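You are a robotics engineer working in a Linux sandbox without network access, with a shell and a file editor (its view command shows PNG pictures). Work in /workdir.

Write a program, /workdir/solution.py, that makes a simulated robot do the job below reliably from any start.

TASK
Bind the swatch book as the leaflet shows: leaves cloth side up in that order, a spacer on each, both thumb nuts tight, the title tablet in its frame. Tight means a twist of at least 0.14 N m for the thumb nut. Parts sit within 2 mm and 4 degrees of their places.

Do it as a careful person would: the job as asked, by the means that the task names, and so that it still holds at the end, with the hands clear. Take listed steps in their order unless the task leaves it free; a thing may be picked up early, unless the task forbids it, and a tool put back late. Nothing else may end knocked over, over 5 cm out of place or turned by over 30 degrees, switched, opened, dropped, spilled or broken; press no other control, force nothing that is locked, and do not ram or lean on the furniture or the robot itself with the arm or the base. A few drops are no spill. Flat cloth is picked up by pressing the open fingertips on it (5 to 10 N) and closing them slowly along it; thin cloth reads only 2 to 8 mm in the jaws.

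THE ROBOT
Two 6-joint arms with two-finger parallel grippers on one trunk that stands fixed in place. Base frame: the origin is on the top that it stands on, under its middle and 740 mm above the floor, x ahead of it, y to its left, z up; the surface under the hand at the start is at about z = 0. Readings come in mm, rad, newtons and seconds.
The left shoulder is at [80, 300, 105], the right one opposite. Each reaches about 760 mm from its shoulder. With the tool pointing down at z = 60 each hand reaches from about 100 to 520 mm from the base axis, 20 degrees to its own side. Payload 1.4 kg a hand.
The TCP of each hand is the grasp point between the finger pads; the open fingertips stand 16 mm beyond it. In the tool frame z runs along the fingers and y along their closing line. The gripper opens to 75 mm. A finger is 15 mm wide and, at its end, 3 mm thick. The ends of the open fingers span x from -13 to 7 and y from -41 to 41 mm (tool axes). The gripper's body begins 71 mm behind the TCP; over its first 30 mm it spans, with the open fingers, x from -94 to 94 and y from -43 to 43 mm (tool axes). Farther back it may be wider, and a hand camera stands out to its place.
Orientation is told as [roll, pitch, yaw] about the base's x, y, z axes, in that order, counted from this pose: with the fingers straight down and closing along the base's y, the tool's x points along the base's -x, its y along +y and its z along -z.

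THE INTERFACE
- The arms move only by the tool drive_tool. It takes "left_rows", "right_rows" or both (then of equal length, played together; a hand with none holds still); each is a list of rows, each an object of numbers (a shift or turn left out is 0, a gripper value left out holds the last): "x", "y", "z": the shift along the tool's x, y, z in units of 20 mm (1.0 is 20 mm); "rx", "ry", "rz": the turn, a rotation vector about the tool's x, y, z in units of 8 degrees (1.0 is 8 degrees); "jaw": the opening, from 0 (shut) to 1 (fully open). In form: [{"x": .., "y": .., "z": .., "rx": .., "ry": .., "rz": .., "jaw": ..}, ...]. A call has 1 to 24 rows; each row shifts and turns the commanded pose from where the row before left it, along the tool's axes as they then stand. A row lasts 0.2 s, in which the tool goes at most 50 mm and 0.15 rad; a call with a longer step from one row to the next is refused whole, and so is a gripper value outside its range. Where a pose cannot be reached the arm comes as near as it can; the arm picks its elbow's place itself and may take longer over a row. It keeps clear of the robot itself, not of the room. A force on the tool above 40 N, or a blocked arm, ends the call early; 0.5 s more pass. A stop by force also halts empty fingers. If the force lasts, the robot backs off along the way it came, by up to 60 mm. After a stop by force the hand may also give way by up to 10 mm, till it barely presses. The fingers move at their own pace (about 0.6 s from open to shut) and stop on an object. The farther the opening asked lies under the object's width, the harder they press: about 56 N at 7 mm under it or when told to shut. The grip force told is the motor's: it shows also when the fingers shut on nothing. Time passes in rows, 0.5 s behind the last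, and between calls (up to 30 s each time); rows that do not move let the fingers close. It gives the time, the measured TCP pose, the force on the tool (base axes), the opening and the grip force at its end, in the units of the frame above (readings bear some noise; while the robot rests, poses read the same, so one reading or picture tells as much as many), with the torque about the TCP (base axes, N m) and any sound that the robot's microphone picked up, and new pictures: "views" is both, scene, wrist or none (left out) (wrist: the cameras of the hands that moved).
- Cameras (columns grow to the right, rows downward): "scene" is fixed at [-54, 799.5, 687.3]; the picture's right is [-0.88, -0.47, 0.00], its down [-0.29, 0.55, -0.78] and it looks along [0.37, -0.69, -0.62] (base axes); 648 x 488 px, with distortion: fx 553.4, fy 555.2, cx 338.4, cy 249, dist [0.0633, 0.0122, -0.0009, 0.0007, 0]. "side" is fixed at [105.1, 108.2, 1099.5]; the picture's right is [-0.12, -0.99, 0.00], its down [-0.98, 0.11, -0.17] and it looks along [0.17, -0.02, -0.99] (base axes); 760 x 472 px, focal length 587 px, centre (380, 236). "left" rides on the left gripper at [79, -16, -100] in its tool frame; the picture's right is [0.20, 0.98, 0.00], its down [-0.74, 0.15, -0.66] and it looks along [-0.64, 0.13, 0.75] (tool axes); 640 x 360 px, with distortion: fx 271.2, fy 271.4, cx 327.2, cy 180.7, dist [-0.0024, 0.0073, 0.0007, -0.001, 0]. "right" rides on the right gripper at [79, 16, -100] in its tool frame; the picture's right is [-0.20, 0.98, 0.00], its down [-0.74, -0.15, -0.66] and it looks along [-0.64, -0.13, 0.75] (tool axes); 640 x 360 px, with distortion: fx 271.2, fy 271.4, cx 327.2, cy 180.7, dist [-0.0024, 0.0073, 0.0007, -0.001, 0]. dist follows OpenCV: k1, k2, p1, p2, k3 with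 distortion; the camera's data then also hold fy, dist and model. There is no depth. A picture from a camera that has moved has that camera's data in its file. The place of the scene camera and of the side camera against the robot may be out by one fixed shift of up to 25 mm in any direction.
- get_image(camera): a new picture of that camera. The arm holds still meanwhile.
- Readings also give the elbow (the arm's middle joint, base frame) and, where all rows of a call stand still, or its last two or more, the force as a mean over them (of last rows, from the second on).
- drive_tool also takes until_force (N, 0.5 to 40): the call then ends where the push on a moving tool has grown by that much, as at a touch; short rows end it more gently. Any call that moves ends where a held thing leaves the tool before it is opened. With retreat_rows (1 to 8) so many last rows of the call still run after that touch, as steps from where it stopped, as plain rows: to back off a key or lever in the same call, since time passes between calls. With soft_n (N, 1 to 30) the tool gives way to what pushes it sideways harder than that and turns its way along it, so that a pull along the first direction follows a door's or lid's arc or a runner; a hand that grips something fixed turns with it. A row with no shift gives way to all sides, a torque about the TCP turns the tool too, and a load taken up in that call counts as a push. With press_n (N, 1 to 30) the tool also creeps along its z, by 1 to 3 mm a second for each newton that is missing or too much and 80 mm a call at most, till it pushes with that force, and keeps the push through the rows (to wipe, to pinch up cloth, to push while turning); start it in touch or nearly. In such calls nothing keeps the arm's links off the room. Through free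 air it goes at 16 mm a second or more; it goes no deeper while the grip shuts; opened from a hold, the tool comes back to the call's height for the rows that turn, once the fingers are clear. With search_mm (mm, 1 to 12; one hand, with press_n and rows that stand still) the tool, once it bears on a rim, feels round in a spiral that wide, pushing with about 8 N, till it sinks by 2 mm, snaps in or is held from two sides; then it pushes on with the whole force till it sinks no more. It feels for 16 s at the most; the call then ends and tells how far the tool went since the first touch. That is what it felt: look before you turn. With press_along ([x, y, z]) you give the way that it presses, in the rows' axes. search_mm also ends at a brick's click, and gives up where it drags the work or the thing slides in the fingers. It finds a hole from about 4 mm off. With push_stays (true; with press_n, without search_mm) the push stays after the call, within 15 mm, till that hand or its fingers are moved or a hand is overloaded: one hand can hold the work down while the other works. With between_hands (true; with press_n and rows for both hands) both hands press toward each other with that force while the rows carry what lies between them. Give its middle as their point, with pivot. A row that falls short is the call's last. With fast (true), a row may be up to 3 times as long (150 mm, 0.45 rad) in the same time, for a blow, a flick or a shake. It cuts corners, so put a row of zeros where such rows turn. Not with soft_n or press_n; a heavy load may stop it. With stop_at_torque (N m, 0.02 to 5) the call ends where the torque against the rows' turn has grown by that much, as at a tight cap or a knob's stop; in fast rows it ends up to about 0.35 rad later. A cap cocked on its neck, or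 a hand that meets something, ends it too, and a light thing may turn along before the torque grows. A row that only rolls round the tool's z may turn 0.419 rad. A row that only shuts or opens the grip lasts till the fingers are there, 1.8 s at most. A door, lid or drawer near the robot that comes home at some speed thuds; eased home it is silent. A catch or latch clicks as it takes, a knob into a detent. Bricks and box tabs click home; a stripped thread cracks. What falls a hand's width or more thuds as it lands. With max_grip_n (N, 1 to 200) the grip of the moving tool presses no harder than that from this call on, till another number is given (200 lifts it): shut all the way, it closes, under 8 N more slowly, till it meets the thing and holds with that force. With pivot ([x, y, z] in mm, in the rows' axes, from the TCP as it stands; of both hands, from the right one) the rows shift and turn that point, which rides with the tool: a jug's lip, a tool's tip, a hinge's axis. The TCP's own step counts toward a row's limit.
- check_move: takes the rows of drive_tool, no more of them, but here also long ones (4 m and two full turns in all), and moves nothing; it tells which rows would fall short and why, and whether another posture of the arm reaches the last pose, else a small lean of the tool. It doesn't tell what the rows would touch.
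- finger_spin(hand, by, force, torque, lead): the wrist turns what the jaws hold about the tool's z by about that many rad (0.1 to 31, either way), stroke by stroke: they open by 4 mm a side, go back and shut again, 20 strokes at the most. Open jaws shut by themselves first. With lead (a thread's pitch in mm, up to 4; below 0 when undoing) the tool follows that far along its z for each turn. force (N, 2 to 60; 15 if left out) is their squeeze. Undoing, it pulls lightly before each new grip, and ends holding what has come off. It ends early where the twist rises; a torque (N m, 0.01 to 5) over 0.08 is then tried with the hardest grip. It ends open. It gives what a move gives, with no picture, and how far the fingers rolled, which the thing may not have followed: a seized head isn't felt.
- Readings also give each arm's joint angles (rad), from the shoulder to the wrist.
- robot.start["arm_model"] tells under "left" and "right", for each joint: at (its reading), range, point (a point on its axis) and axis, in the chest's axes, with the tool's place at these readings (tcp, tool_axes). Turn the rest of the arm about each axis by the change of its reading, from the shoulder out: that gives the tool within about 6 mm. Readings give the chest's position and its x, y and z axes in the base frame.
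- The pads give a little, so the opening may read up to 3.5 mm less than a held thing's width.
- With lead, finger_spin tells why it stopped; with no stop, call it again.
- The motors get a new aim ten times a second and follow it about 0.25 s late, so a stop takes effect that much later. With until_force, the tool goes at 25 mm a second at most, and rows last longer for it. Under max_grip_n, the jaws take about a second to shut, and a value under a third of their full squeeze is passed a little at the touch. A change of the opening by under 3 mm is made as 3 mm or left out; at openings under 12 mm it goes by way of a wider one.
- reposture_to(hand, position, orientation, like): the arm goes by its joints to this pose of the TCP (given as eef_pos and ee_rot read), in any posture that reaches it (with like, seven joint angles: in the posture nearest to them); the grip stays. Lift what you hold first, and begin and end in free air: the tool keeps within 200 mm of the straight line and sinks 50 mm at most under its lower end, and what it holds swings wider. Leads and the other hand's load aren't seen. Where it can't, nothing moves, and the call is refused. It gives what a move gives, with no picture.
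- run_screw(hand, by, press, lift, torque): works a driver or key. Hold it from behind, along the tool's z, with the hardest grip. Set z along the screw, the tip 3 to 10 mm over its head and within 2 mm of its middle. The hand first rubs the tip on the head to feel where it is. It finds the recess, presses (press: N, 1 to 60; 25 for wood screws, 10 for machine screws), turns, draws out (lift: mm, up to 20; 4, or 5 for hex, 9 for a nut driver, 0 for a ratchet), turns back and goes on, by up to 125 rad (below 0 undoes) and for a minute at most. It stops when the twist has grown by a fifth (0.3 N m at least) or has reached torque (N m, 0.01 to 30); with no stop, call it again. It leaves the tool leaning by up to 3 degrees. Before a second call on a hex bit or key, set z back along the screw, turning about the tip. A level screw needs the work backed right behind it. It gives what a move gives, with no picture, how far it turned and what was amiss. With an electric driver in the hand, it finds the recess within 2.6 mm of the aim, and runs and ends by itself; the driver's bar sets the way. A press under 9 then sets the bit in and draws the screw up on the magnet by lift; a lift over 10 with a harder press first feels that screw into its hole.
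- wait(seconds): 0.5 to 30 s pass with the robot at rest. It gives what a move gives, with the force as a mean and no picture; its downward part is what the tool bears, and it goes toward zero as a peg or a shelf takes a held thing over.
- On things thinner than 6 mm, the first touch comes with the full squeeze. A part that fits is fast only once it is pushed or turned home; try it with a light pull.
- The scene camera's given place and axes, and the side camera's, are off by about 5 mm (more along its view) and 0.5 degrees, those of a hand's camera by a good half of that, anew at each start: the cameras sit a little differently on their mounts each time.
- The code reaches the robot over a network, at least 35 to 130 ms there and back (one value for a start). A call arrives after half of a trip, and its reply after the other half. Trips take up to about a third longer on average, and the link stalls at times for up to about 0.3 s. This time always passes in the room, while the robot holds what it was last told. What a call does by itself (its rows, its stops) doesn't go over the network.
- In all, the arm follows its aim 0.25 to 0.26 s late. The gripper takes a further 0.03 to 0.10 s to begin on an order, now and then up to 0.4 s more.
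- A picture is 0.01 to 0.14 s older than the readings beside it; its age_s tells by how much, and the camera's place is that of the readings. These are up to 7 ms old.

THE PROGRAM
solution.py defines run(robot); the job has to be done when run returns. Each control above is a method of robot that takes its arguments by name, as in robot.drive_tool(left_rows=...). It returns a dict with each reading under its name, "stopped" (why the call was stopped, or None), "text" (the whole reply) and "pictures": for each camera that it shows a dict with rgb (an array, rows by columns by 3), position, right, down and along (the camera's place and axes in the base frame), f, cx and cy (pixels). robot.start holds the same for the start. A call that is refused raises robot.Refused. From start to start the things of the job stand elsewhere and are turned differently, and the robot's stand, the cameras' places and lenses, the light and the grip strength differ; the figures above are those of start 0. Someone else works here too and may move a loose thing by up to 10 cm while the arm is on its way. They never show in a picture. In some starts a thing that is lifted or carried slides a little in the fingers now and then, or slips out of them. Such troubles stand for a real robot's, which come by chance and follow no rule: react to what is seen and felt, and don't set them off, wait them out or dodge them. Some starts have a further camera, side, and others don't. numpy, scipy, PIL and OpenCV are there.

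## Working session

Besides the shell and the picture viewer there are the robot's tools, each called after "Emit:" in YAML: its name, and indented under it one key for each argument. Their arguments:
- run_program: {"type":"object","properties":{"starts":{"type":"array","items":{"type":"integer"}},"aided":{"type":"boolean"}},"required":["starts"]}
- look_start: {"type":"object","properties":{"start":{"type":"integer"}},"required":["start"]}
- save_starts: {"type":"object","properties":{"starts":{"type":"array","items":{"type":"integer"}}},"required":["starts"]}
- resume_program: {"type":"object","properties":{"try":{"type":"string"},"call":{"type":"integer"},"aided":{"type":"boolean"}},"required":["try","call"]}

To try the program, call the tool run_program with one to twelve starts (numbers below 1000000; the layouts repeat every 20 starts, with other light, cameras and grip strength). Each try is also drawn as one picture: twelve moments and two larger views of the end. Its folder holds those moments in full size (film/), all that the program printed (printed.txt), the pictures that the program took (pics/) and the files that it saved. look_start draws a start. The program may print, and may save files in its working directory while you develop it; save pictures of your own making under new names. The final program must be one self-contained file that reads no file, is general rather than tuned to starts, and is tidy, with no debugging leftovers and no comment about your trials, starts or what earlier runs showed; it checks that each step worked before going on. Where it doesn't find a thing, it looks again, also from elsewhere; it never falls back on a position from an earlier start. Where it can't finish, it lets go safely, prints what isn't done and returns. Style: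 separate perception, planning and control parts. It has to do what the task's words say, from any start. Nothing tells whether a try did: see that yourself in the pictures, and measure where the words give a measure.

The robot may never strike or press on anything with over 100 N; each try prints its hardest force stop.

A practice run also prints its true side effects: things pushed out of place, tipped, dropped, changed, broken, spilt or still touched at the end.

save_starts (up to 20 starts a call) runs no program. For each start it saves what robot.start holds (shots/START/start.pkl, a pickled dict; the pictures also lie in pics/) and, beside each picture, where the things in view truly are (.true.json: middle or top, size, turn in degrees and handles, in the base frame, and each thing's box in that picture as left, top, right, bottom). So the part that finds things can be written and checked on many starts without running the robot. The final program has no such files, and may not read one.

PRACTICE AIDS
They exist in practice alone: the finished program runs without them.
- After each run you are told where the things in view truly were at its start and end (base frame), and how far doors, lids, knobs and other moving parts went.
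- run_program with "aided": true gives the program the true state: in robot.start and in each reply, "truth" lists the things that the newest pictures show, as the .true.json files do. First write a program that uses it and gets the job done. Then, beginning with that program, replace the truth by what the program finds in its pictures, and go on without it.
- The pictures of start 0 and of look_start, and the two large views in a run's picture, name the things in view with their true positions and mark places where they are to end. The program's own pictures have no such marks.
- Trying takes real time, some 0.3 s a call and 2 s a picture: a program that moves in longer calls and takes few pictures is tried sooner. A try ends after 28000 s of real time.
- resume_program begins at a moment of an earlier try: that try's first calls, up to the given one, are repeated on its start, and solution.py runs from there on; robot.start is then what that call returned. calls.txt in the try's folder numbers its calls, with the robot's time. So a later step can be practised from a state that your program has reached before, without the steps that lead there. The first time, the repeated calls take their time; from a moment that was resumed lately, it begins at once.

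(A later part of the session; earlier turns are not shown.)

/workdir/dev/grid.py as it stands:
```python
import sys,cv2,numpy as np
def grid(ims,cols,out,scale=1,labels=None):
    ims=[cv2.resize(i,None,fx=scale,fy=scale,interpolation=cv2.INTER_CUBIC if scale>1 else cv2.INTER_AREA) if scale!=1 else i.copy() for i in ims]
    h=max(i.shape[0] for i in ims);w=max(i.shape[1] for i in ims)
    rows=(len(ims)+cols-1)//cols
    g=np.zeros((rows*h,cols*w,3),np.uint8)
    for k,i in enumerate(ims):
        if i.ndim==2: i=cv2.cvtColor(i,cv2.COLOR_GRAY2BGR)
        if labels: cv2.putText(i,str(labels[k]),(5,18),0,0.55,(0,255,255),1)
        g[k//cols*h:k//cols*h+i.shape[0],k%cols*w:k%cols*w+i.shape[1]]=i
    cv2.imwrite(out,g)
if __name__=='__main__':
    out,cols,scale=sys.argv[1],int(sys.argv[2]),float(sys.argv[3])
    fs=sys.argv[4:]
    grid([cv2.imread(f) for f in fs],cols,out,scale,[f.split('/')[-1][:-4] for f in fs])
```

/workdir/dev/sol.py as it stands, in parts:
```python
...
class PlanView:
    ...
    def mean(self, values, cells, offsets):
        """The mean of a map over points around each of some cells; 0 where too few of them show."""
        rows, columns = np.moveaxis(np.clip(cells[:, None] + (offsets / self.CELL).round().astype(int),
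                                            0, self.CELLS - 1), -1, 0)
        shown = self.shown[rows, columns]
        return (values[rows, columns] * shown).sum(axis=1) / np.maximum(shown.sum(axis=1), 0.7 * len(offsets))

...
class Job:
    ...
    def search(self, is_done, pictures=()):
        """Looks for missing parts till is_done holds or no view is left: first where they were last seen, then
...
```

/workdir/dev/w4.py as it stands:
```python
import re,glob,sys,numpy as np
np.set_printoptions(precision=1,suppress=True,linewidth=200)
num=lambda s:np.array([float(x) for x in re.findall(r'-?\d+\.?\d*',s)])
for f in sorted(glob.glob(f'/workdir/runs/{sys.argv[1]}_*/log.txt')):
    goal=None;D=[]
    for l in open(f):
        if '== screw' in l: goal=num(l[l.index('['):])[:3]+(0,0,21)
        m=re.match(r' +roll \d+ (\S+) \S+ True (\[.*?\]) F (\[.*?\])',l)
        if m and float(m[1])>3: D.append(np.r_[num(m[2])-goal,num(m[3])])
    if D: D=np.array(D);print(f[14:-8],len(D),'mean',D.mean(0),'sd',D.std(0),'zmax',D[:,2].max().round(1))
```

Emit:
run_program:
  starts: [34,38]
  aided: true

```text
start 34: the program ran to its end; ended at 1587 s after 932 calls; force stops 0; side effects: none; picture: runs/030_start34/film.png
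truly, at the start (base frame, mm): red swatch leaf middle [410.0, -315.0, 17.0], turned 0.0 degrees; card spacer middle [255.0, 370.0, 16.0], turned -90.0 degrees; yellow swatch leaf middle [410.0, 205.0, 17.0], turned 0.0 degrees; card spacer middle [255.0, 260.0, 16.0], turned -90.0 degrees; green swatch leaf middle [410.0, -405.0, 17.0], turned 0.0 degrees; card spacer middle [255.0, 150.0, 16.0], turned -90.0 degrees; blue swatch leaf middle [410.0, 385.0, 17.0], turned 0.0 degrees; card spacer middle [255.0, -280.0, 16.0], turned -90.0 degrees; purple swatch leaf middle [410.0, 295.0, 17.0], turned 0.0 degrees; card spacer middle [255.0, -390.0, 16.0], turned -90.0 degrees; front cover middle [412.0, -225.0, 18.0], turned 0.0 degrees; title tablet middle [455.0, 70.0, 17.0], turned -90.0 degrees; thumb nut middle [317.0, 135.0, 13.0], turned 92.0 degrees; thumb nut middle [505.0, 96.0, 13.0], turned 127.0 degrees; binding board middle [370.0, -10.0, 7.0], turned -90.0 degrees; back cover middle [330.0, -12.0, 28.0], turned -90.0 degrees
truly, at the end (base frame, mm): red swatch leaf middle [331.0, -9.0, 13.0], turned -89.0 degrees; card spacer middle [330.0, 48.0, 19.0], turned -90.0 degrees; yellow swatch leaf middle [330.0, -10.0, 18.0], turned -90.0 degrees; card spacer middle [330.0, 47.0, 14.0], turned -90.0 degrees; green swatch leaf middle [331.0, -10.0, 24.0], turned -89.0 degrees; card spacer middle [330.0, 47.0, 25.0], turned -90.0 degrees; blue swatch leaf middle [331.0, -10.0, 29.0], turned -89.0 degrees; card spacer middle [330.0, 47.0, 30.0], turned -89.0 degrees; purple swatch leaf middle [331.0, -10.0, 35.0], turned -89.0 degrees; card spacer middle [330.0, 48.0, 36.0], turned -90.0 degrees; front cover middle [331.0, -11.0, 41.0], turned -90.0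 degrees; title tablet middle [455.0, 70.0, 17.0], turned -90.0 degrees; thumb nut middle [330.0, 71.0, 49.0], turned -37.0 degrees; thumb nut middle [323.0, 51.0, 49.0], turned 37.0 degrees; back cover middle [330.0, -12.0, 28.0], turned -90.0 degrees; binding board middle [370.0, -10.0, 7.0], turned -90.0 degrees
A thumb nut is tight at 0.19 N m.
Trying again: the nut is not where it was.
Trying again: the nut has come off its post.
Traceback (most recent call last):
LookupError: no nut is to be seen
Not done: no nut is to be seen. Still to be fitted: tablet, nut.
END 932 t 1586.8 cpu 385

start 38: the program ran to its end; ended at 1326 s after 909 calls; force stops 0; side effects: none; picture: runs/030_start38/film.png
truly, at the start (base frame, mm): red swatch leaf middle [410.0, -265.0, 17.0], turned 0.0 degrees; card spacer middle [255.0, 420.0, 16.0], turned -90.0 degrees; yellow swatch leaf middle [410.0, 255.0, 17.0], turned 0.0 degrees; card spacer middle [255.0, 310.0, 16.0], turned -90.0 degrees; green swatch leaf middle [410.0, -355.0, 17.0], turned 0.0 degrees; card spacer middle [255.0, 200.0, 16.0], turned -90.0 degrees; blue swatch leaf middle [410.0, 435.0, 17.0], turned 0.0 degrees; card spacer middle [255.0, -230.0, 16.0], turned -90.0 degrees; purple swatch leaf middle [410.0, 345.0, 17.0], turned 0.0 degrees; card spacer middle [255.0, -340.0, 16.0], turned -90.0 degrees; front cover middle [412.0, -175.0, 18.0], turned 0.0 degrees; title tablet middle [455.0, 120.0, 17.0], turned -90.0 degrees; thumb nut middle [453.0, -114.0, 13.0], turned -173.0 degrees; thumb nut middle [480.0, -38.0, 13.0], turned 86.0 degrees; binding board middle [370.0, 40.0, 7.0], turned -90.0 degrees; back cover middle [330.0, 38.0, 28.0], turned -90.0 degrees
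truly, at the end (base frame, mm): red swatch leaf middle [332.0, 41.0, 13.0], turned -89.0 degrees; card spacer middle [331.0, 98.0, 25.0], turned -90.0 degrees; yellow swatch leaf middle [331.0, 42.0, 18.0], turned -90.0 degrees; green swatch leaf middle [331.0, 41.0, 24.0], turned -90.0 degrees; card spacer middle [331.0, 98.0, 19.0], turned -90.0 degrees; blue swatch leaf middle [331.0, 41.0, 29.0], turned -90.0 degrees; card spacer middle [331.0, 98.0, 30.0], turned -90.0 degrees; purple swatch leaf middle [331.0, 41.0, 35.0], turned -90.0 degrees; card spacer middle [331.0, 98.0, 36.0], turned -90.0 degrees; front cover middle [331.0, 39.0, 41.0], turned -90.0 degrees; title tablet middle [331.0, -3.0, 44.0], turned -89.0 degrees; thumb nut middle [331.0, 75.0, 49.0], turned -23.0 degrees; thumb nut middle [331.0, 123.0, 49.0], turned -68.0 degrees; back cover middle [330.0, 40.0, 28.0], turned -90.0 degrees; binding board middle [370.0, 41.0, 7.0], turned -90.0 degrees
The leaflet's order is red, yellow, green, blue, purple.
A thumb nut is tight at 0.20 N m.
A thumb nut is tight at 0.19 N m.
The book is bound.
END 909 t 1325.9 cpu 180
```

```bash
cd /workdir && grep -E "PRESS.*nut|Trying|thumb" runs/030_start3*/log.txt | cut -c1-220; python dev/w4.py 030; awk '/A thumb nut is tight/{f=1} f' runs/030_start34/log.txt | head -90 | cut -c1-200
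```

```text
runs/030_start34/log.txt:Trying again: the front cover did not go on.
runs/030_start34/log.txt:      PRESS 629 nut (-4.5, 0) [ 5.3 -0.4 -0.7  0.1 -0.1 -0.2] tool xy [-5.4 -0.4] [[333.0, 69.0, 57.0]]
runs/030_start34/log.txt:      PRESS 636 nut (0, 0) [ 0.7 -0.8 -0.7  0.  -0.1 -0.2] tool xy [-0.7 -0.6] [[329.0, 72.0, 56.0]]
runs/030_start34/log.txt:A thumb nut is tight at 0.19 N m.
runs/030_start34/log.txt:Trying again: the nut is not where it was.
runs/030_start34/log.txt:      PRESS 817 nut (-4.5, 0) [ 0.6  5.2 -1.8 -0.2 -0.1 -0.2] tool xy [-5.3 -0.3] [[333.0, 21.0, 57.0]]
runs/030_start34/log.txt:      PRESS 824 nut (0, 0) [ 0.1  0.5 -0.9  0.7  0.1  0.1] tool xy [-0.3 -0.2] [[330.0, 25.0, 56.0]]
runs/030_start34/log.txt:Trying again: the nut has come off its post.
runs/030_start38/log.txt:      PRESS 596 nut (-4.5, 0) [ 5.   1.2 -1.8  0.1 -0.2  0.1] tool xy [-5.   0.7] [[334.0, 122.0, 57.0]]
runs/030_start38/log.txt:      PRESS 603 nut (0, 0) [ 0.9  0.6  0.1  0.1 -0.6  0.1] tool xy [-0.7  0.5] [[331.0, 123.0, 57.0]]
runs/030_start38/log.txt:      PRESS 610 nut (0.9, 0) [ 0.5 -1.1 -1.  -0.3  0.2 -0. ] tool xy [-0.6 -0.5] [[330.0, 123.0, 55.0]]
runs/030_start38/log.txt:A thumb nut is tight at 0.20 N m.
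runs/030_start38/log.txt:      PRESS 764 nut (-4.5, 0) [ 5.   0.9 -1.6  0.2 -0.2  0.3] tool xy [-5.   0.6] [[334.0, 73.0, 57.0]]
runs/030_start38/log.txt:      PRESS 771 nut (0, 0) [ 0.6 -1.4 -0.7 -0.4 -0.1 -0.2] tool xy [-0.6 -1.3] [[331.0, 74.0, 56.0]]
runs/030_start38/log.txt:A thumb nut is tight at 0.19 N m.
030_start34 8 mean [ 1.1  0.7  0.1  2.5 -4.7  1.9] sd [0.5 0.2 1.2 1.3 0.9 1. ] zmax 2.1
030_start38 17 mean [-0.1 -1.   0.3  2.4 -2.6  1.6] sd [0.7 0.7 1.3 2.5 2.1 1.2] zmax 2.7
A thumb nut is tight at 0.19 N m.
727 #### next nut t 1077.3 cpu 220
727 == pick left nut t 1077.3 [495.9  81.    6.    0.    0.    0. ] tool [ 495.9   81.    26.5 -180.     0.  -120. ]
  look 731 l [476.  89.  63.] innov [ 1.1  1.7  0.3  0.1 -0.1  0.2] n347 0.27 t0.4 F [-9.8, 2.8, -3.0]
      measure nut 0.92 [504.6  80.6   6.    0.    0.    0. ] d [ 8.7 -0.4  0.   0.   0.   0. ] ERR [ 8.3 -0.4  0. ] yaw 1.6/128.0 tilt 0.0/0
Trying again: the nut is not where it was.
732 #### next nut t 1084.7 cpu 221
  look 737 l [512. 158.  91.] innov [-1.4  0.5  0.1  0.2  0.4 -0.3] n822 0.66 t1.1 F [-3.2, 1.3, -2.1]
  look 739 l [446. 130.  90.] innov [ 0.3  0.1  0.8 -0.1 -0.2  0.1] n164 0.80 t0.3 F [-5.8, 1.9, -2.0]
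  look 741 l [472.  74.  90.] innov [-0.4  0.5 -1.   0.2  0.2  0.1] n154 0.28 t0.1 F [11.3, -4.1, 2.8]
  find_parts 3 t1.4 missing ['nut'] hints []
  look 743 l [281. 133. 210.] innov [-3.  -0.4  0.8 -0.3 -0.3  0. ] n830 0.74 t0.6 F [2.7, -1.7, 3.4]
  find_parts 4 t1.3 missing ['nut'] hints []
  look 745 l [201. 151. 160.] innov [ 0.2 -0.3 -0.6  0.1 -0.1  0.2] n704 0.80 t0.5 F [3.1, -1.2, 2.1]
  find_parts 5 t1.6 missing ['nut'] hints []
  look 747 l [203. 398. 158.] innov [ 1.4 -0.4 -0.2  0.2  0.1  0.2] n134 0.87 t0.1 F [-0.2, 0.5, 1.5]
  find_parts 6 t1.5 missing ['nut'] hints []
  look 749 l [400. 251. 170.] innov [ 0.  -0.   1.1 -0.  -0.2  0.1] n163 0.81 t0.1 F [-2.8, -0.4, -3.3]
  find_parts 7 t2.0 missing ['nut'] hints []
  look 751 l [331. 330. 162.] innov [ 0.3 -0.   1.  -0.1 -0.4 -0.1] n341 0.89 t0.3 F [2.4, -0.6, 1.9]
  find_parts 8 t1.9 missing ['nut'] hints []
  look 753 l [199. 219. 160.] innov [-0.7 -0.5 -0.3  0.1 -0.2  0.1] n283 0.86 t0.2 F [3.7, -0.4, 2.3]
  find_parts 9 t2.2 missing ['nut'] hints []
  look 755 l [379. 121. 202.] innov [-0.3 -0.8  0.3 -0.1  0.  -0.3] n162 0.89 t0.1 F [-3.1, 1.9, -4.0]
  find_parts 10 t2.4 missing ['nut'] hints []
  look 757 l [420. 419. 189.] innov [ 0.4 -0.6  0.2 -0.1 -0.3  0. ] n63 1.00 t0.1 F [-1.0, -0.6, -2.2]
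  find_parts 11 t2.5 missing ['nut'] hints []
  look 759 l [332. 399. 162.] innov [ 0.2 -0.6  1.7 -0.1 -0.5  0.2] n108 1.00 t0.1 F [-3.1, -1.2, -2.5]
  find_parts 12 t2.5 missing ['nut'] hints []
  look 761 l [199. 450. 161.] innov [-0.1 -0.3  0.  -0.1  0.1  0. ] n28 1.00 t0.1 F [2.7, 1.4, 1.9]
  find_parts 13 t2.5 missing ['nut'] hints []
  look 765 r [ 287. -130.  201.] innov [-2.3  0.6  0.  -0.2 -0.2  0.1] n682 0.82 t0.6 F [-0.9, -1.6, -1.0]
  find_parts 14 t2.9 missing ['nut'] hints []
  look 767 r [ 203. -148.  160.] innov [ 0.3  0.5 -0.8 -0.3 -0.2 -0.2] n776 0.88 t0.5 F [4.5, 2.5, 3.3]
  find_parts 15 t2.9 missing ['nut'] hints []
  look 769 r [ 200. -400.  161.] innov [ 0.7  1.4  1.   0.  -0.1  0. ] n135 0.73 t0.1 F [-1.1, 2.9, -2.3]
  find_parts 16 t3.1 missing ['nut'] hints [(0.07, 'nut', [148.0, 651.0, 7.0])]
  look 771 r [ 398. -249.  173.] innov [-0.2 -0.2  0.1 -0.1  0.  -0. ] n151 0.94 t0.1 F [-1.2, -0.9, -0.4]
  find_parts 17 t3.4 missing ['nut'] hints []
  look 773 r [ 331. -328.  157.] innov [ 0.2  0.9  0.3  0.2 -0.3  0. ] n379 0.85 t0.3 F [5.6, 0.6, 3.7]
  find_parts 18 t3.4 missing ['nut'] hints [(0.07, 'nut', [148.0, 651.0, 7.0])]
  look 775 r [ 201. -220.  160.] innov [ 0.9  0.4 -0.3  0.1  0.1  0.1] n262 0.88 t0.2 F [0.8, 0.3, 0.0]
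  find_parts 19 t3.7 missing ['nut'] hints [(0.07, 'nut', [148.0, 651.0, 7.0])]
  look 777 r [ 378. -120.  200.] innov [-0.1 -0.4 -0.1 -0.1 -0.  -0. ] n152 0.79 t0.1 F [-5.6, -4.2, -5.6]
  find_parts 20 t3.7 missing ['nut'] hints []
  look 779 r [ 418. -423.  190.] innov [-0.2 -0.4  0.   0.3  0.  -0.4] n68 1.00 t0.1 F [-4.1, 0.6, -1.8]
  find_parts 21 t3.7 missing ['nut'] hints []
  look 781 r [ 332. -397.  161.] innov [ 1.   0.4  0.4  0.2 -0.2  0. ] n115 0.97 t0.1 F [2.9, -0.4, 0.8]
  find_parts 22 t3.7 missing ['nut'] hints []
  look 783 r [ 199. -449.  159.] innov [ 0.1  0.7 -0.7  0.1 -0.1 -0.2] n71 1.00 t0.1 F [2.9, -1.6, 2.3]
  find_parts 23 t3.8 missing ['nut'] hints [(0.07, 'nut', [148.0, 651.0, 7.0])]
  find_parts 0 t0.0 missing ['nut'] hints []
  look 786 l [286. 130. 200.] innov [-2.3 -0.   0.9 -0.2 -0.2  0.1] n772 0.78 t0.6 F [-3.2, 4.2, -4.3]
  find_parts 1 t0.3 missing ['nut'] hints [(0.62, 'nut', [496.0, 81.0, 13.0]), (0.18, 'nut', [311.0, 21.0, 52.0]), (0.15, 'nut', [510.0, 80.0, 13.0]), (0.08, 'nut', [316.0, 44.0, 49.0])]
  look 788 l [508. 140.  94.] innov [-0.8  0.9 -0.2  0.4  0.5 -0.3] n895 0.68 t0.6 F [9.1, -3.1, 2.7]
  look 790 l [451. 126.  86.] innov [ 0.8  0.4  0.8 -0.1 -0.1  0.1] n164 0.81 t0.1 F [-4.4, 2.2, -1.5]
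  look 792 l [463.  83.  96.] innov [-0.   0.4  0.1  0.  -0.   0. ] n152 0.24 t0.1 F [-4.1, 2.4, -1.6]
    FOUND nut [499.   80.7   6.    0.    0.    0. ] ERR [ 2.7 -0.6  0. ] yaw 1.6/128.0 tilt 0.0/0
  find_parts 4 t0.6 missing [] hints []
792 == pick left nut t 1258.2 [499.   80.7   6.    0.    0.    0. ] tool [ 499.    80.7   26.5 -180.     0.   -90. ]
  look 796 l [496.  80.  68.] innov [-3.3  0.4  1.7 -0.1 -0.3 -0. ] n912 0.88 t0.4 F [3.5, -0.9, 2.3]
      measure nut 0.94 [498.2  81.3   6.    0.    0.    0. ] d [-0.9  0.6  0.   0.   0.   0. ] ERR [ 1.9 -0.   0. ] yaw 1.6/128.0 tilt 0.0/0
  look 799 l [498.  81.  38.] innov [-0.4  0.3  0.6  0.  -0.2  0.1] n554 0.89 t0.3 F [1.1, -0.9, 0.9]
      measure nut 0.88 [497.8  81.5   6.    0.    0.    0. ] d [-0.4  0.2  0.   0.   0.   0. ] ERR [1.4 0.2 0. ] yaw 1.6/128.0 tilt 0.0/0
      jaws 802 20.8 34.2
  look 804 l [498.  82.  47.] innov [-0.2  0.3  0.2  0.1 -0.1  0. ] n521 0.90 t0.3 F [-1.1, 0.2, -1.3]
      load 0.76 [498.1  82.2  24.1   0.3   0.2   0. ] dgrip [ 0. -0. -0.  0. -0. -0.] slide 1.0 ERR [1.8 0.9 0.1] yaw 1.7/128.0 tilt 0.4/0
804 == screw left nut t 1272.4 [ 319.1   14.5   42.3    0.     0.  -140.1] 
  look 808 l [320.  14.  86.] innov [ 0.5  0.3 -1.1  0.3 -0.5  0.1] n1036 0.76 t0.8 F [2.7, -2.5, 0.2]
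      load 0.90 [ 320.    14.9   63.9   -0.5    0.1 -139.5] dgrip [-0.2  0.  -0.1 -0.   0.   0. ] slide 0.2 ERR [ 0.7 -1.5 -1.1] yaw -137.9/-11.0 tilt 0.5/1
  look 811 l [319.  14.  77.] innov [-0.3 -0.1 -0.2 -0.  -0.   0. ] n997 0.73 t0.8 F [1.5, -1.7, 0.4]
      load 0.50 [ 318.5   13.8   54.8    0.3    0.  -140.2] dgrip [ 0. -0. -0. -0. -0. -0.] slide 0.0 ERR [ 0.2 -1.5 -1.2] yaw -138.6/-12.0 tilt 0.3/0
      home_in 815 tries 4 [ 0.39 -0.13 -0.1  -0.01  0.16 -0.03]
  look 817 l [322.  10.  70.] innov [-0.4 -0.2  0.1  0.1  0.1 -0.1] n1006 0.75 t0.8 F [2.8, -2.6, 4.7]
      load 0.46 [ 322.    10.2   48.2   -0.2   -0.1 -140.3] dgrip [ 0. -0. -0.  0. -0. -0.] slide 0.0 ERR [-0.2 -1.1 -1.8] yaw -138.7/-12.0 tilt 0.2/1
      PRESS 817 nut (-4.5, 0) [ 0.6  5.2 -1.8 -0.2 -0.1 -0.2] tool xy [-5.3 -0.3] [[333.0, 21.0, 57.0]]
      home_in 822 tries 4 [-0.32 -0.41 -1.28 -0.14 -0.12 -0.07]
  look 824 l [320.  13.  70.] innov [ 0.2  0.2 -0.2  0.  -0.1  0.1] n1072 0.75 t0.8 F [-1.9, 2.8, 1.1]
      load 0.05 [ 319.3   14.1   49.1    0.7    0.1 -140.1] dgrip [ 0.  0. -0.  0. -0. -0.] slide 0.0 ERR [-0.1 -1.2  0.1] yaw -138.4/10.0 tilt 0.7/18
      PRESS 824 nut (0, 0) [ 0.1  0.5 -0.9  0.7  0.1  0.1] tool xy [-0.3 -0.2] [[330.0, 25.0, 56.0]]
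      roll 825 1.00 -0.03->-0.94 True [319.5  15.8  69. ] F [-2.6, 3.0, 1.4] T 0.04
      jaws 830 5.0 25.6
Trying again: the nut has come off its post.
832 #### next nut t 1309.5 cpu 290
  look 836 l [309.  55.  93.] innov [ 0.4  0.1  0.  -0.1  0.   0.2] n704 0.84 t0.5 F [1.1, 0.8, -0.5]
  look 838 l [346.  47.  90.] innov [ 0.   0.4 -0.5  0.3  0.1  0.2] n748 0.70 t0.7 F [1.5, -1.3, -0.3]
  look 841 l [278.  26.  89.] innov [-0.6 -0.1 -0.7  0.  -0.3 -0.4] n1027 0.82 t0.8 F [0.7, -1.7, 0.7]
  find_parts 3 t1.3 missing ['nut'] hints []
  look 843 l [287. 132. 198.] innov [-1.3 -0.3  0.9 -0.1 -0.2  0.1] n729 0.76 t0.6 F [1.9, 0.0, -2.5]
  find_parts 4 t1.1 missing ['nut'] hints []
```

```bash
cd /workdir && cat dev/util.py dev/t9.py dev/v2.py dev/v3.py; sed -n '725,742p' runs/030_start34/calls.txt | cut -c1-250; grep -n "leaflet" runs/030_start34/log.txt
```

```text
import sys; sys.path.insert(0,'/workdir/dev')
from sol import *
from grid import grid
import pickle, time
np.set_printoptions(precision=2,suppress=True,linewidth=200)
def read_pose(rd,s): return pose(Rotation.from_euler('xyz',rd[s+'_ee_rot']).as_matrix()@FINGERS_DOWN,rd[s+'_eef_pos'])
def data_pose(d):
    u,_,vt=np.linalg.svd(np.stack([d['right'],d['down'],d['along']],1));return pose(u@vt,d['position'])
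def overlay(pic,bodies,scene=None,k=2,gamma=0.7):
    im=np.clip((pic.rgb[...,::-1]/255)**gamma*255,0,255).astype(np.uint8)
    im=cv2.resize(im,None,fx=k,fy=k,interpolation=cv2.INTER_CUBIC)
    cs,_=cv2.findContours(cv2.resize(pic.covered,None,fx=k,fy=k,interpolation=cv2.INTER_NEAREST),cv2.RETR_LIST,cv2.CHAIN_APPROX_NONE)
    cv2.drawContours(im,cs,-1,(255,150,0),1)
    o=Outline([pic],bodies,scene or bodies)
    if len(o.points):
        off,f=o.matches(2.0)
        for p,a,b in zip(o.pixels,off,f):
            cv2.circle(im,tuple(np.round(((p+.5)*k-.5)*16).astype(int)),16 if k<3 else 24,(0,255,0) if b and abs(a)<1 else (0,255,255) if b else (0,0,255),-1,cv2.LINE_AA,4)
    return im
def scene_of(by):
    book=flat(330,by+57,0,-90*DEG)
    S=((1,1,.15),(.15,.15,.5))
    B=[Body('board',board_shape(),book),Body('back',back_cover_shape(),shifted(book,UP*6),((.4,.4,.05),(.05,.05,.2)))]
    for c,dy in dict(yellow=215,purple=305,blue=395,red=-305,green=-395).items(): B.append(Body(c,leaf_shape(c),flat(353,by+dy,14),S))
    B.append(Body('front',front_cover_shape(),flat(353,by-215,14),S))
    for dy in (160,270,380,-270,-380): B.append(Body('spacer',spacer_shape(),flat(255,by+dy,14,-90*DEG),S))
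    B.append(Body('tablet',tablet_shape(),flat(455,by+80,14,-90*DEG),S))
    return B

import glob,json,os
def body_named(name,place,held=False):
    if name=='board': b=Body(name,board_shape(),place)
    elif name=='back cover': b=Body(name,back_cover_shape(),place,((0.3, 0.3, 0.05), (0.05, 0.05, 0.15)))
    elif name.endswith('leaf'): b=Part('leaf',name.split()[0])
    else: b=Part(name)
    b.pose=place;b.held=held;b.found=True;return b
def load_run(run):
    D=pickle.load(open(f'/workdir/runs/{run}/data.pkl','rb'));fs=sorted((f for f in glob.glob(f'/workdir/runs/{run}/pics/*.png') if '/000_' not in f and f.endswith(('left.png','right.png'))),key=lambda f:int(os.path.basename(f).split('_')[0]))
    for d in D: d['file']=fs[d['k']]
    return {d['n']:d for d in D}
def raw(f):
    data=json.load(open(f[:-3]+'json'));data['rgb']=cv2.imread(f)[...,::-1];return data
def restore(d):
    pic=Picture(raw(d['file']),d['pose']);pic.cover(hand_model(round(d['opening'])).at(d['pose']@inverse(d['mount'])),3)
    sc=Scene();B=[body_named(*b) for b in d['bodies']];sc.board,sc.back_cover,sc.parts=B[0],B[1],B[2:]
    if d.get('leaflet') is not None: sc.leaflet=Body('leaflet',leaflet_shape(),d['leaflet']);sc.fixtures.append(sc.leaflet)
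    return pic,sc
def pz(p): return np.r_[p[:3,3],Rotation.from_matrix(p[:3,:3]).as_euler('xyz',degrees=True)].round(1)
from util import *
import sol
def load_job(path):
    n,by,job=pickle.load(open(path,'rb'));return job
if __name__=='__main__':
    job=load_job(sys.argv[1]);P=job.planner;part=[p for p in job.scene.parts if p.kind=='front cover'][0]
    arm,grip,spot=P.next_carry(part,job.scene.back_cover.pose@flat(z=31))
    a=part.pose@inverse(grip);b=P.release_place(part,spot,grip)@inverse(grip);print(arm.side,pz(a),pz(b))
    arm.load,arm.grip=part,grip
    A,B=arm.lifted(a,70),arm.lifted(b,70);ja,jb=arm.joints_for(A),arm.joints_for(B);print(arm.chain.limits.T)
    for j in np.linspace(ja,jb,12):
        t=arm.calibration.tool(j);l=arm.lifted(t,70);k=arm.calibration.joints_for(l,j);print(j,k,pz(l),round(arm.chain.margin(k),2))
from util import *
D=load_run(sys.argv[1]);ims=[]
for n in map(int,sys.argv[2:]):
    d=D[n];pic,sc=restore(d);im=overlay(pic,sc.bodies);cv2.putText(im,str(n),(2,14),0,.5,(0,0,255));ims.append(cv2.resize(im,(960,540)))
ims+=[np.zeros_like(ims[0])]*(-len(ims)%2)
cv2.imwrite('/tmp/a.png',np.vstack([np.hstack(ims[k:k+2]) for k in range(0,len(ims),2)]))
from util import *
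ims=[]
for a in sys.argv[1:]:
    run,n=a.split(':');d=load_run(run)[int(n)];pic,sc=restore(d);tool=d['pose']@inverse(d['mount'])
    nut=min([p for p in sc.parts if p.kind=='nut'],key=lambda p:length(p.centre-tool[:3,3]))
    p=pic.project(nut.centre)
    im=cv2.getRectSubPix(np.ascontiguousarray(pic.rgb[...,::-1]),(100,100),tuple(p));im=cv2.resize(np.clip((im/255)**.6*255,0,255).astype(np.uint8),None,fx=4,fy=4,interpolation=cv2.INTER_CUBIC);cv2.putText(im,a,(2,14),0,.5,(0,0,255));ims.append(im)
    s,pl=sc.try_pose([pic],nut,nut.pose,NEAR);print(a,'edges %.2f'%s,pl[:3,3]-nut.position,'trace %.2f'%sc.trace([pic],nut,LEVEL_AXES)[0])
ims+=[np.zeros_like(ims[0])]*(-len(ims)%4)
cv2.imwrite('/tmp/a.png',np.vstack([np.hstack(ims[k:k+4]) for k in range(0,len(ims),4)]))
725 1075.0 s drive_tool
726 1076.0 s drive_tool
727 1077.3 s drive_tool
728 1081.1 s drive_tool
729 1081.9 s drive_tool
730 1083.0 s drive_tool
731 1083.1 s get_image
732 1084.7 s drive_tool
733 1090.4 s drive_tool
734 1093.6 s drive_tool
735 1094.6 s drive_tool
736 1095.5 s drive_tool
737 1095.6 s get_image
738 1100.5 s drive_tool
739 1100.6 s get_image
740 1104.5 s drive_tool
741 1104.6 s get_image
742 1109.2 s drive_tool
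12:  leaflet None 
14:  leaflet ['red', 'yellow', 'green', 'blue', 'purple'] [545.9 -18.2   6.   -0.   30.   -5.6]
38:The leaflet's order is red, yellow, green, blue, purple.
```

```bash
cd /workdir && awk '/== thread left front cover/{f=1} /#### next nut/{f=0} f' runs/030_start34/log.txt | cut -c1-190 | head -70
```

```text
481 == thread left front cover t 737.5 [319.8  38.6  37.3   0.    0.  -91.7] 
  look 484 l [319.  31.  89.] innov [-0.5 -0.8  0.4 -0.1  0.2  0.1] n412 0.91 t1.1 F [2.8, -5.6, 1.5]
      load 0.74 [318.5  35.3  71.2  -0.    0.1 -91.5] dgrip [-0.2  0.   0.1 -0.3 -0.1  0. ]  ERR [ 0.7 -1.1  0.7] yaw -89.9/-90.0 tilt 0.1/1
  look 488 l [320.  34.  71.] innov [ 0.3 -0.1  0.2  0.3  0.1 -0.1] n357 0.87 t1.4 F [-1.7, 0.9, -1.7]
      load 0.76 [320.2  38.7  52.9  -0.2   0.3 -91.8] dgrip [-0.   0.   0.2 -0.1 -0.1  0. ]  ERR [ 0.1 -0.6 -0.8] yaw -90.2/-90.0 tilt 0.3/1
      home_in 492 tries 4 [ 0.09 -0.06  0.37 -0.07 -0.09  0.08]
  look 494 l [320.  34.  67.] innov [-0.1  0.2  0.1  0.2  0.1  0. ] n403 0.82 t1.3 F [2.4, -2.5, 3.1]
      load 0.74 [319.7  39.1  48.9   0.5  -0.2 -91.6] dgrip [-0.1  0.  -0.  -0.2  0.   0. ]  ERR [ 0.7 -1.3 -0.3] yaw -90.0/-90.0 tilt 0.6/0
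      PRESS 494 front cover (0, 0) [-0.4 -0.  -1.1  0.5 -0.2  0.1] tool xy [ 0.4 -0.1] []
      home_in 499 tries 4 [ 0.14 -0.43  0.27 -0.13  0.07  0.04]
  look 501 l [321.  33.  65.] innov [-0.2 -0.1  0.2  0.2  0.  -0. ] n387 0.86 t1.8 F [1.6, -2.9, 2.1]
      load 0.80 [320.6  37.4  47.2   0.3  -0.3 -91.6] dgrip [-0.1 -0.1  0.1 -0.2 -0.  -0. ]  ERR [ 0.7 -0.9 -0.9] yaw -89.9/-90.0 tilt 0.4/0
      PRESS 501 front cover (0.9, 0) [ 1.2  0.9 -2.8  0.3 -0.3  0.1] tool xy [-1.1  0.9] []
      home_in 506 tries 4 [ 0.35  0.03 -0.45  0.04  0.11 -0.02]
  look 508 l [319.  34.  67.] innov [-0.   0.  -0.1  0.2  0.1  0. ] n342 0.89 t1.7 F [0.3, -1.0, 2.0]
      load 0.73 [319.2  38.8  49.1   0.1   0.  -91.7] dgrip [ 0.  -0.  -0.1  0.1  0.1  0. ]  ERR [ 0.1 -1.6 -0.3] yaw -90.1/-90.0 tilt 0.1/0
      PRESS 508 front cover (-0.9, 0) [-0.2 -0.5 -0.9  0.  -0.   0. ] tool xy [ 0.1 -0.7] []
      home_in 513 tries 4 [ 0.33  0.04 -0.22  0.2   0.16  0.08]
  look 515 l [321.  34.  66.] innov [-0.4 -0.4 -0.2  0.1  0.1 -0. ] n350 0.88 t1.3 F [0.6, -1.3, 2.4]
      load 0.77 [321.1  37.8  47.9   0.1  -0.1 -91.7] dgrip [-0.   0.   0.1 -0.1  0.   0. ]  ERR [ 0.1 -1.6 -0.4] yaw -90.1/-90.0 tilt 0.2/0
      PRESS 515 front cover (0, 0.8) [ 0.8  1.4 -2.1  0.1 -0.1  0. ] tool xy [-0.8  1.5] []
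      home_in 520 tries 4 [-0.69  1.01 -0.7   0.1  -0.09  0.09]
  look 522 l [319.  35.  67.] innov [ 0.4  0.4 -0.3  0.1  0.1  0.2] n386 0.83 t1.9 F [3.1, -3.5, 3.8]
      load 0.74 [319.4  39.4  49.    0.7  -0.3 -91.5] dgrip [ 0.  -0.  -0.1 -0.1  0.  -0. ]  ERR [-0.5 -2.  -0.1] yaw -89.8/-90.0 tilt 0.8/0
      PRESS 522 front cover (0, -0.8) [-0.7 -0.3 -1.   0.7 -0.3  0.2] tool xy [ 0.5 -0.8] []
      home_in 527 tries 4 [ 0.47 -0.03 -0.18 -0.09  0.01 -0.01]
  look 529 l [322.  35.  67.] innov [ 0.1 -0.1 -0.1  0.   0.2  0.1] n392 0.85 t1.8 F [1.1, -2.5, 3.6]
      load 0.78 [321.2  38.7  49.    0.2  -0.3 -91.8] dgrip [0.  0.  0.  0.1 0.1 0. ]  ERR [ 0.  -1.6 -0. ] yaw -90.1/-90.0 tilt 0.3/0
      PRESS 529 front cover (1.9, 0) [-0.1  1.4 -0.9  0.2 -0.3 -0.1] tool xy [0.3 1.5] []
      home_in 534 tries 4 [ 0.62  0.12 -0.52  0.04  0.07  0.08]
  look 536 l [320.  32.  65.] innov [ 0.6  0.1 -0.2  0.1  0.   0.1] n369 0.86 t1.3 F [0.8, -2.0, 0.9]
      load 0.72 [320.4  37.1  47.1  -0.1   0.1 -91.6] dgrip [ 0.  0.  0.  0. -0.  0.]  ERR [-0.6 -1.3 -0.4] yaw -90.0/-90.0 tilt 0.1/1
      PRESS 536 front cover (-1.9, 0) [ 1.6  0.7 -2.8 -0.1  0.1  0.1] tool xy [-1.8  0.4] []
Trying again: the front cover did not go on.
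538 == put_down left front cover t 805.9 [215.5  52.4   6.    0.    0.  -91.6] 
  look 541 l [216.  46.  44.] innov [-0.3  0.9 -0.8 -0.1 -0.1 -0. ] n719 0.91 t0.8 F [-1.2, -0.2, 0.6]
      load 0.75 [215.7  50.9  25.7  -0.   -0.5 -91.6] dgrip [ 0.2  0.  -0.   0.3  0.2  0. ]  ERR [-0.6 -1.4 -0.1] yaw -89.9/-90.0 tilt 0.5/0
  look 546 l [216.  48.  60.] innov [-0.3 -0.  -0.5  0.  -0.2  0.1] n1020 0.89 t0.6 F [0.5, 0.1, -1.6]
      measure front cover 0.78 [215.3  53.1   6.   -0.    0.  -91.7] d [-0.2  0.8 -0.   0.   0.  -0.1] ERR [-0.2 -0.2 -0.4] yaw -90.1/-90.0 tilt 0.0/0
546 #### next front cover t 814.1 cpu 193
546 == pick left front cover t 814.1 [215.3  53.1   6.   -0.    0.  -91.7] tool [ 215.1   48.1   22.  -180.    -0.    88.3]
  look 551 l [214.  49.  65.] innov [-0.   0.2  0.   0.1  0.1  0.1] n1055 0.88 t0.6 F [-0.1, -0.6, 0.0]
      measure front cover 0.76 [215.3  53.1   6.   -0.    0.  -91.7] d [ 0.1 -0.1 -0.   0.  -0.  -0. ] ERR [-0.1 -0.3 -0.4] yaw -90.1/-90.0 tilt 0.0/0
  look 553 l [215.  48.  36.] innov [ 0.3  0.6 -0.2  0.   0.1  0. ] n1021 0.85 t0.6 F [0.0, 0.1, 1.1]
      measure front cover 0.75 [215.4  53.4   6.   -0.    0.  -91.7] d [ 0.   0.3 -0.   0.   0.   0. ] ERR [-0.1  0.  -0.4] yaw -90.1/-90.0 tilt 0.0/0
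      jaws 557 55.1 34.3
  look 559 l [215.  51.  34.] innov [-0.1 -0.1 -0.7  0.   0.  -0.1] n785 0.92 t1.3 F [0.1, -0.9, -1.0]
      load 0.73 [214.4  56.5  17.1  -1.    1.  -92. ] dgrip [-0.6 -0.   0.4  0.3 -0.2  0.1]  ERR [-0.4  0.  -0.3] yaw -90.4/-91.0 tilt 1.4/1
559 == thread left front cover t 827.2 [319.8  38.6  37.3   0.    0.  -91.7] 
  look 562 l [316.  32.  92.] innov [-0.4 -1.4  0.2  0.2  0.2 -0. ] n445 0.83 t1.3 F [-3.0, 2.1, -1.7]
      load 0.78 [315.8  36.5  74.2   0.1  -0.7 -91.8] dgrip [-0.5  0.1  0.5 -0.2 -0.3  0. ]  ERR [ 0.7 -0.9 -0.5] yaw -90.2/-90.0 tilt 0.7/1
  look 566 l [319.  34.  70.] innov [-0.3  0.2 -0.3  0.1  0.1 -0. ] n358 0.90 t1.1 F [-0.4, 0.3, -0.8]
      load 0.83 [319.4  38.7  52.    0.    0.3 -91.8] dgrip [-0.1  0.   0.3 -0.3 -0.1  0. ]  ERR [ 0.2 -0.7 -0.7] yaw -90.2/-90.0 tilt 0.3/0
      home_in 570 tries 4 [ 0.61 -0.68  0.26 -0.19 -0.09 -0.12]
  look 572 l [320.  35.  67.] innov [ 0.   0.3  0.1  0.1  0.1 -0. ] n415 0.80 t1.2 F [1.0, -2.1, 3.1]
      load 0.80 [320.5  39.2  48.8   0.4  -0.3 -91.7] dgrip [-0.1  0.1  0.2 -0.2 -0.1  0. ]  ERR [ 0.3 -1.1 -0.3] yaw -90.1/-90.0 tilt 0.5/0
      PRESS 572 front cover (0, 0) [-0.6  0.7 -1.1  0.4 -0.3 -0. ] tool xy [0.5 0.6] []
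      home_in 577 tries 4 [ 0.01 -0.54 -0.1  -0.23  0.16 -0.11]
  look 579 l [320.  35.  67.] innov [-0.   0.2 -0.3  0.1  0.1  0.1] n391 0.83 t1.7 F [3.5, -4.6, 4.4]
      load 0.77 [319.4  39.3  48.8  -0.   -0.3 -91.9] dgrip [-0.2 -0.1  0.1 -0.2 -0.2 -0. ]  ERR [ 0.2 -1.  -0.3] yaw -90.2/-90.0 tilt 0.3/0
      PRESS 579 front cover (0.9, 0) [-0.7 -0.3 -1.2 -0.  -0.3 -0.2] tool xy [ 0.7 -0.4] []
      home_in 584 tries 4 [-1.14  0.64 -0.51  0.31  0.05  0.15]
  look 586 l [320.  34.  67.] innov [ 0.1  0.1 -0.1  0.   0.1  0.1] n362 0.89 t1.1 F [1.3, -1.5, 3.4]
      load 0.78 [320.1  38.4  48.9   0.4   0.1 -91.4] dgrip [ 0.   0.  -0.  -0.1  0.   0. ]  ERR [ 0.2 -2.  -0.6] yaw -89.8/-90.0 tilt 0.4/0
      PRESS 586 front cover (-0.9, 0) [ 0.2  0.3 -1.1  0.4  0.1  0.3] tool xy [-0.5 -0. ] []
      home_in 591 tries 4 [-0.8  -0.07 -1.18  0.24  0.01 -0.1 ]
  look 593 l [320.  34.  67.] innov [-0.1  0.  -0.1  0.1  0.1 -0. ] n352 0.85 t1.8 F [1.1, -1.3, 3.5]
      load 0.76 [320.1  38.6  48.9   0.2  -0.  -91.7] dgrip [ 0. -0.  0. -0.  0. -0.]  ERR [-0.  -1.7 -0.5] yaw -90.1/-90.0 tilt 0.2/0
      PRESS 593 front cover (0, 0.8) [ 0.   0.3 -1.1  0.2 -0.  -0. ] tool xy [-0.   0.3] []
      home_in 598 tries 4 [-0.05  0.18 -0.33  0.16 -0.04 -0.15]
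```

```bash
cd /workdir && cat > dev/x1.py <<'EOF'
import re,glob,sys,numpy as np,collections
np.set_printoptions(precision=2,suppress=True,linewidth=200)
num=lambda s:np.array([float(x) for x in re.findall(r'-?\d+\.?\d*',s)])
R=collections.defaultdict(list)
for f in sorted(sum([glob.glob(f'/workdir/runs/{a}_*/log.txt') for a in sys.argv[1:]],[])):
    cur=None;row=[]
    for l in open(f):
        m=re.search(r'== (\w+) (left|right) (.*?) t ',l)
        if m:
            cur=None
            if m[1] in('thread','screw'): cur=dict(kind=m[3].split()[-1],z=[],err=[],sup=[]);R[cur['kind']].append(cur);row.append(cur)
        if cur is not None:
            m=re.search(r'load (\S+) .*ERR (\[.*?\])',l)
            if m: e=num(m[2]);s=float(m[1])
            m=re.search(r'PRESS .*?\) (\[.*?\])',l)
            if m: cur['z'].append(num(m[1])[2]);cur['err'].append(e);cur['sup'].append(s)
    print(f[14:-8],' '.join(c['kind'][0]+str(len(c['z'])) for c in row))
for k,v in R.items():
    v=[c for c in v if c['z']];E=np.array([c['err'][0] for c in v])
    print(k,len(v),np.bincount([len(c['z']) for c in v]),'err',E.mean(0),E.std(0))
    print('   last z',np.sort([c['z'][-1] for c in v])[::max(1,len(v)//25)]);print('   other z',np.sort(sum([c['z'][:-1] for c in v],[])))
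    if k=='nut': print('   sup',np.sort([c['sup'][-1] for c in v]))
EOF
python dev/x1.py 028; python dev/x1.py 030; sed -i 's/zip(o.pixels,off,f)/zip(o.views[0][1],off,f)/' dev/util.py; cd dev; python v2.py 030_start34 731 741 792 494
```

```text
028_start20 l1 s1 l1 s3 l1 s3 l1 s1 l1 s1 c3 n2 n2
028_start21 l1 s1 l1 s3 l1 s1 l1 s3 l1 s4 c1 n2 n4
028_start22 l1 s1 l1 s1 l1 s3 l1 s1 l0 l1 s1 c0 c1 n2 n3
028_start23 l1 s2 l1 s3 l1 s1 l1 s3 l1 s3 c3 n2 n2
028_start25 l1 s2 l1 s3 l1 s2 l1 s1 l1 s1 c3 n3 n2
028_start27 l1 s1 l1 s3 l1 s1 l3 s4 l1 s2 c3 n2 n2
028_start29 l1 s1 l1 s1 l1 s1 l2 s1 l1 s1 c2 n2 n2
028_start30 l1 s1 l1 s1 l1 s1 l1 s1 l1 s1 c1 n2 n2
028_start34 l1 s1 l2 s1 l1 s1 l1 s3 l1 s2 c4 n3 n3
028_start38 l1 s1 l1 s3 l1 s1 l1 s2 l1 s3 c1 n8 n2 n3
028_start43 l1 s1 l2 s1 l3 s1 l1 s3 l1 s1 c4 n2 n4
028_start57 l1 s1 l1 s1 l1 s1 l1 s3 l3 s1 c1 n2 n2
leaf 60 [ 0 54  3  3] err [0.05 0.15 0.64] [0.34 0.29 0.4 ]
   last z [-7.1 -6.8 -6.2 -6.  -5.9 -5.8 -5.7 -5.7 -5.6 -5.6 -5.5 -5.4 -5.3 -5.1 -5.1 -5.1 -4.9 -4.9 -4.7 -4.6 -4.5 -4.5 -4.3 -4.2 -4.2 -4.  -3.9 -3.9 -3.5 -3.3]
   other z [-2.9 -2.6 -1.8 -1.8 -1.7 -1.6  0.1  0.2  0.2]
spacer 60 [ 0 37  6 15  2] err [-0.01 -0.21 -0.34] [0.39 0.32 0.4 ]
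   last z [-7.7 -7.5 -6.7 -6.5 -6.4 -6.2 -6.  -5.9 -5.8 -5.8 -5.3 -5.2 -5.2 -5.  -4.9 -4.7 -4.7 -4.7 -4.5 -4.5 -4.4 -4.3 -4.2 -4.1 -3.9 -3.9 -3.6 -3.5 -3.4 -3.2]
   other z [-3.  -3.  -2.8 -2.8 -2.7 -2.7 -2.6 -2.6 -2.6 -2.6 -2.5 -2.5 -2.5 -2.4 -2.4 -2.4 -2.4 -2.3 -2.3 -2.2 -2.2 -2.2 -2.2 -2.1 -2.1 -2.  -1.7 -1.2 -1.  -0.9 -0.8 -0.8 -0.7 -0.7 -0.7 -0.6 -0.5 -0.5 -0.5
 -0.5 -0.4 -0.3]
cover 12 [0 5 1 4 2] err [ 0.06 -0.67  0.01] [0.29 0.3  0.45]
   last z [-6.9 -6.4 -6.4 -5.9 -5.4 -5.3 -5.3 -5.2 -5.  -4.2 -4.1 -3.6]
   other z [-2.6 -2.4 -2.4 -2.3 -2.2 -2.1 -2.  -1.6 -1.3 -0.7 -0.7 -0.6 -0.6 -0.3 -0.3]
nut 25 [ 0  0 17  5  2  0  0  0  1] err [-0.1  -0.35 -1.26] [0.67 0.6  1.02]
   last z [-2.6 -2.4 -2.3 -2.2 -2.2 -2.1 -2.1 -2.  -2.  -2.  -2.  -2.  -2.  -2.  -1.9 -1.9 -1.9 -1.9 -1.8 -1.8 -1.8 -1.8 -1.6 -1.5  0.3]
   other z [-3.2 -2.9 -2.3 -2.  -1.7 -1.6 -1.6 -1.5 -1.4 -1.4 -1.4 -1.3 -1.3 -1.1 -1.  -1.  -1.  -0.9 -0.9 -0.9 -0.9 -0.8 -0.8 -0.8 -0.8 -0.7 -0.7 -0.7 -0.7 -0.6 -0.5 -0.5 -0.5 -0.4 -0.4 -0.2 -0.1  0.   0.
  0.1]
   sup [-0.12  0.02  0.02  0.03  0.03  0.04  0.04  0.05  0.06  0.08  0.12  0.12  0.12  0.13  0.13  0.16  0.17  0.18  0.18  0.2   0.2   0.21  0.21  0.24  0.28]
030_start34 l1 s1 l1 s1 l1 s1 l1 s1 l1 s1 c7 c5 n2 n2
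030_start38 l1 s1 l3 s2 l1 s1 l1 s2 l2 s3 c1 n3 n2
leaf 10 [0 8 1 1] err [0.19 0.4  0.53] [0.33 0.3  0.33]
   last z [-6.9 -6.4 -6.3 -6.  -5.8 -5.8 -5.5 -4.  -3.9 -3.5]
   other z [-3.  -2.9 -0.2]
spacer 10 [0 7 2 1] err [ 0.34 -0.26 -0.63] [0.25 0.31 0.37]
   last z [-6.9 -5.5 -5.4 -4.9 -4.8 -4.7 -4.2 -4.1 -4.  -3.6]
   other z [-2.5 -2.5 -0.9 -0.9]
cover 3 [0 1 0 0 0 1 0 1] err [ 0.5  -1.1  -0.23] [0.16 0.16 0.09]
   last z [-4.  -3.8 -2.8]
   other z [-2.8 -2.1 -1.2 -1.1 -1.1 -1.1 -1.1 -1.  -0.9 -0.9]
nut 4 [0 0 3 1] err [ 0.15 -0.95 -1.5 ] [0.26 0.47 0.47]
   last z [-1.  -0.9 -0.7 -0.7]
   other z [-1.8 -1.8 -1.6 -0.7  0.1]
   sup [-0.02  0.05  0.08  0.12]
```

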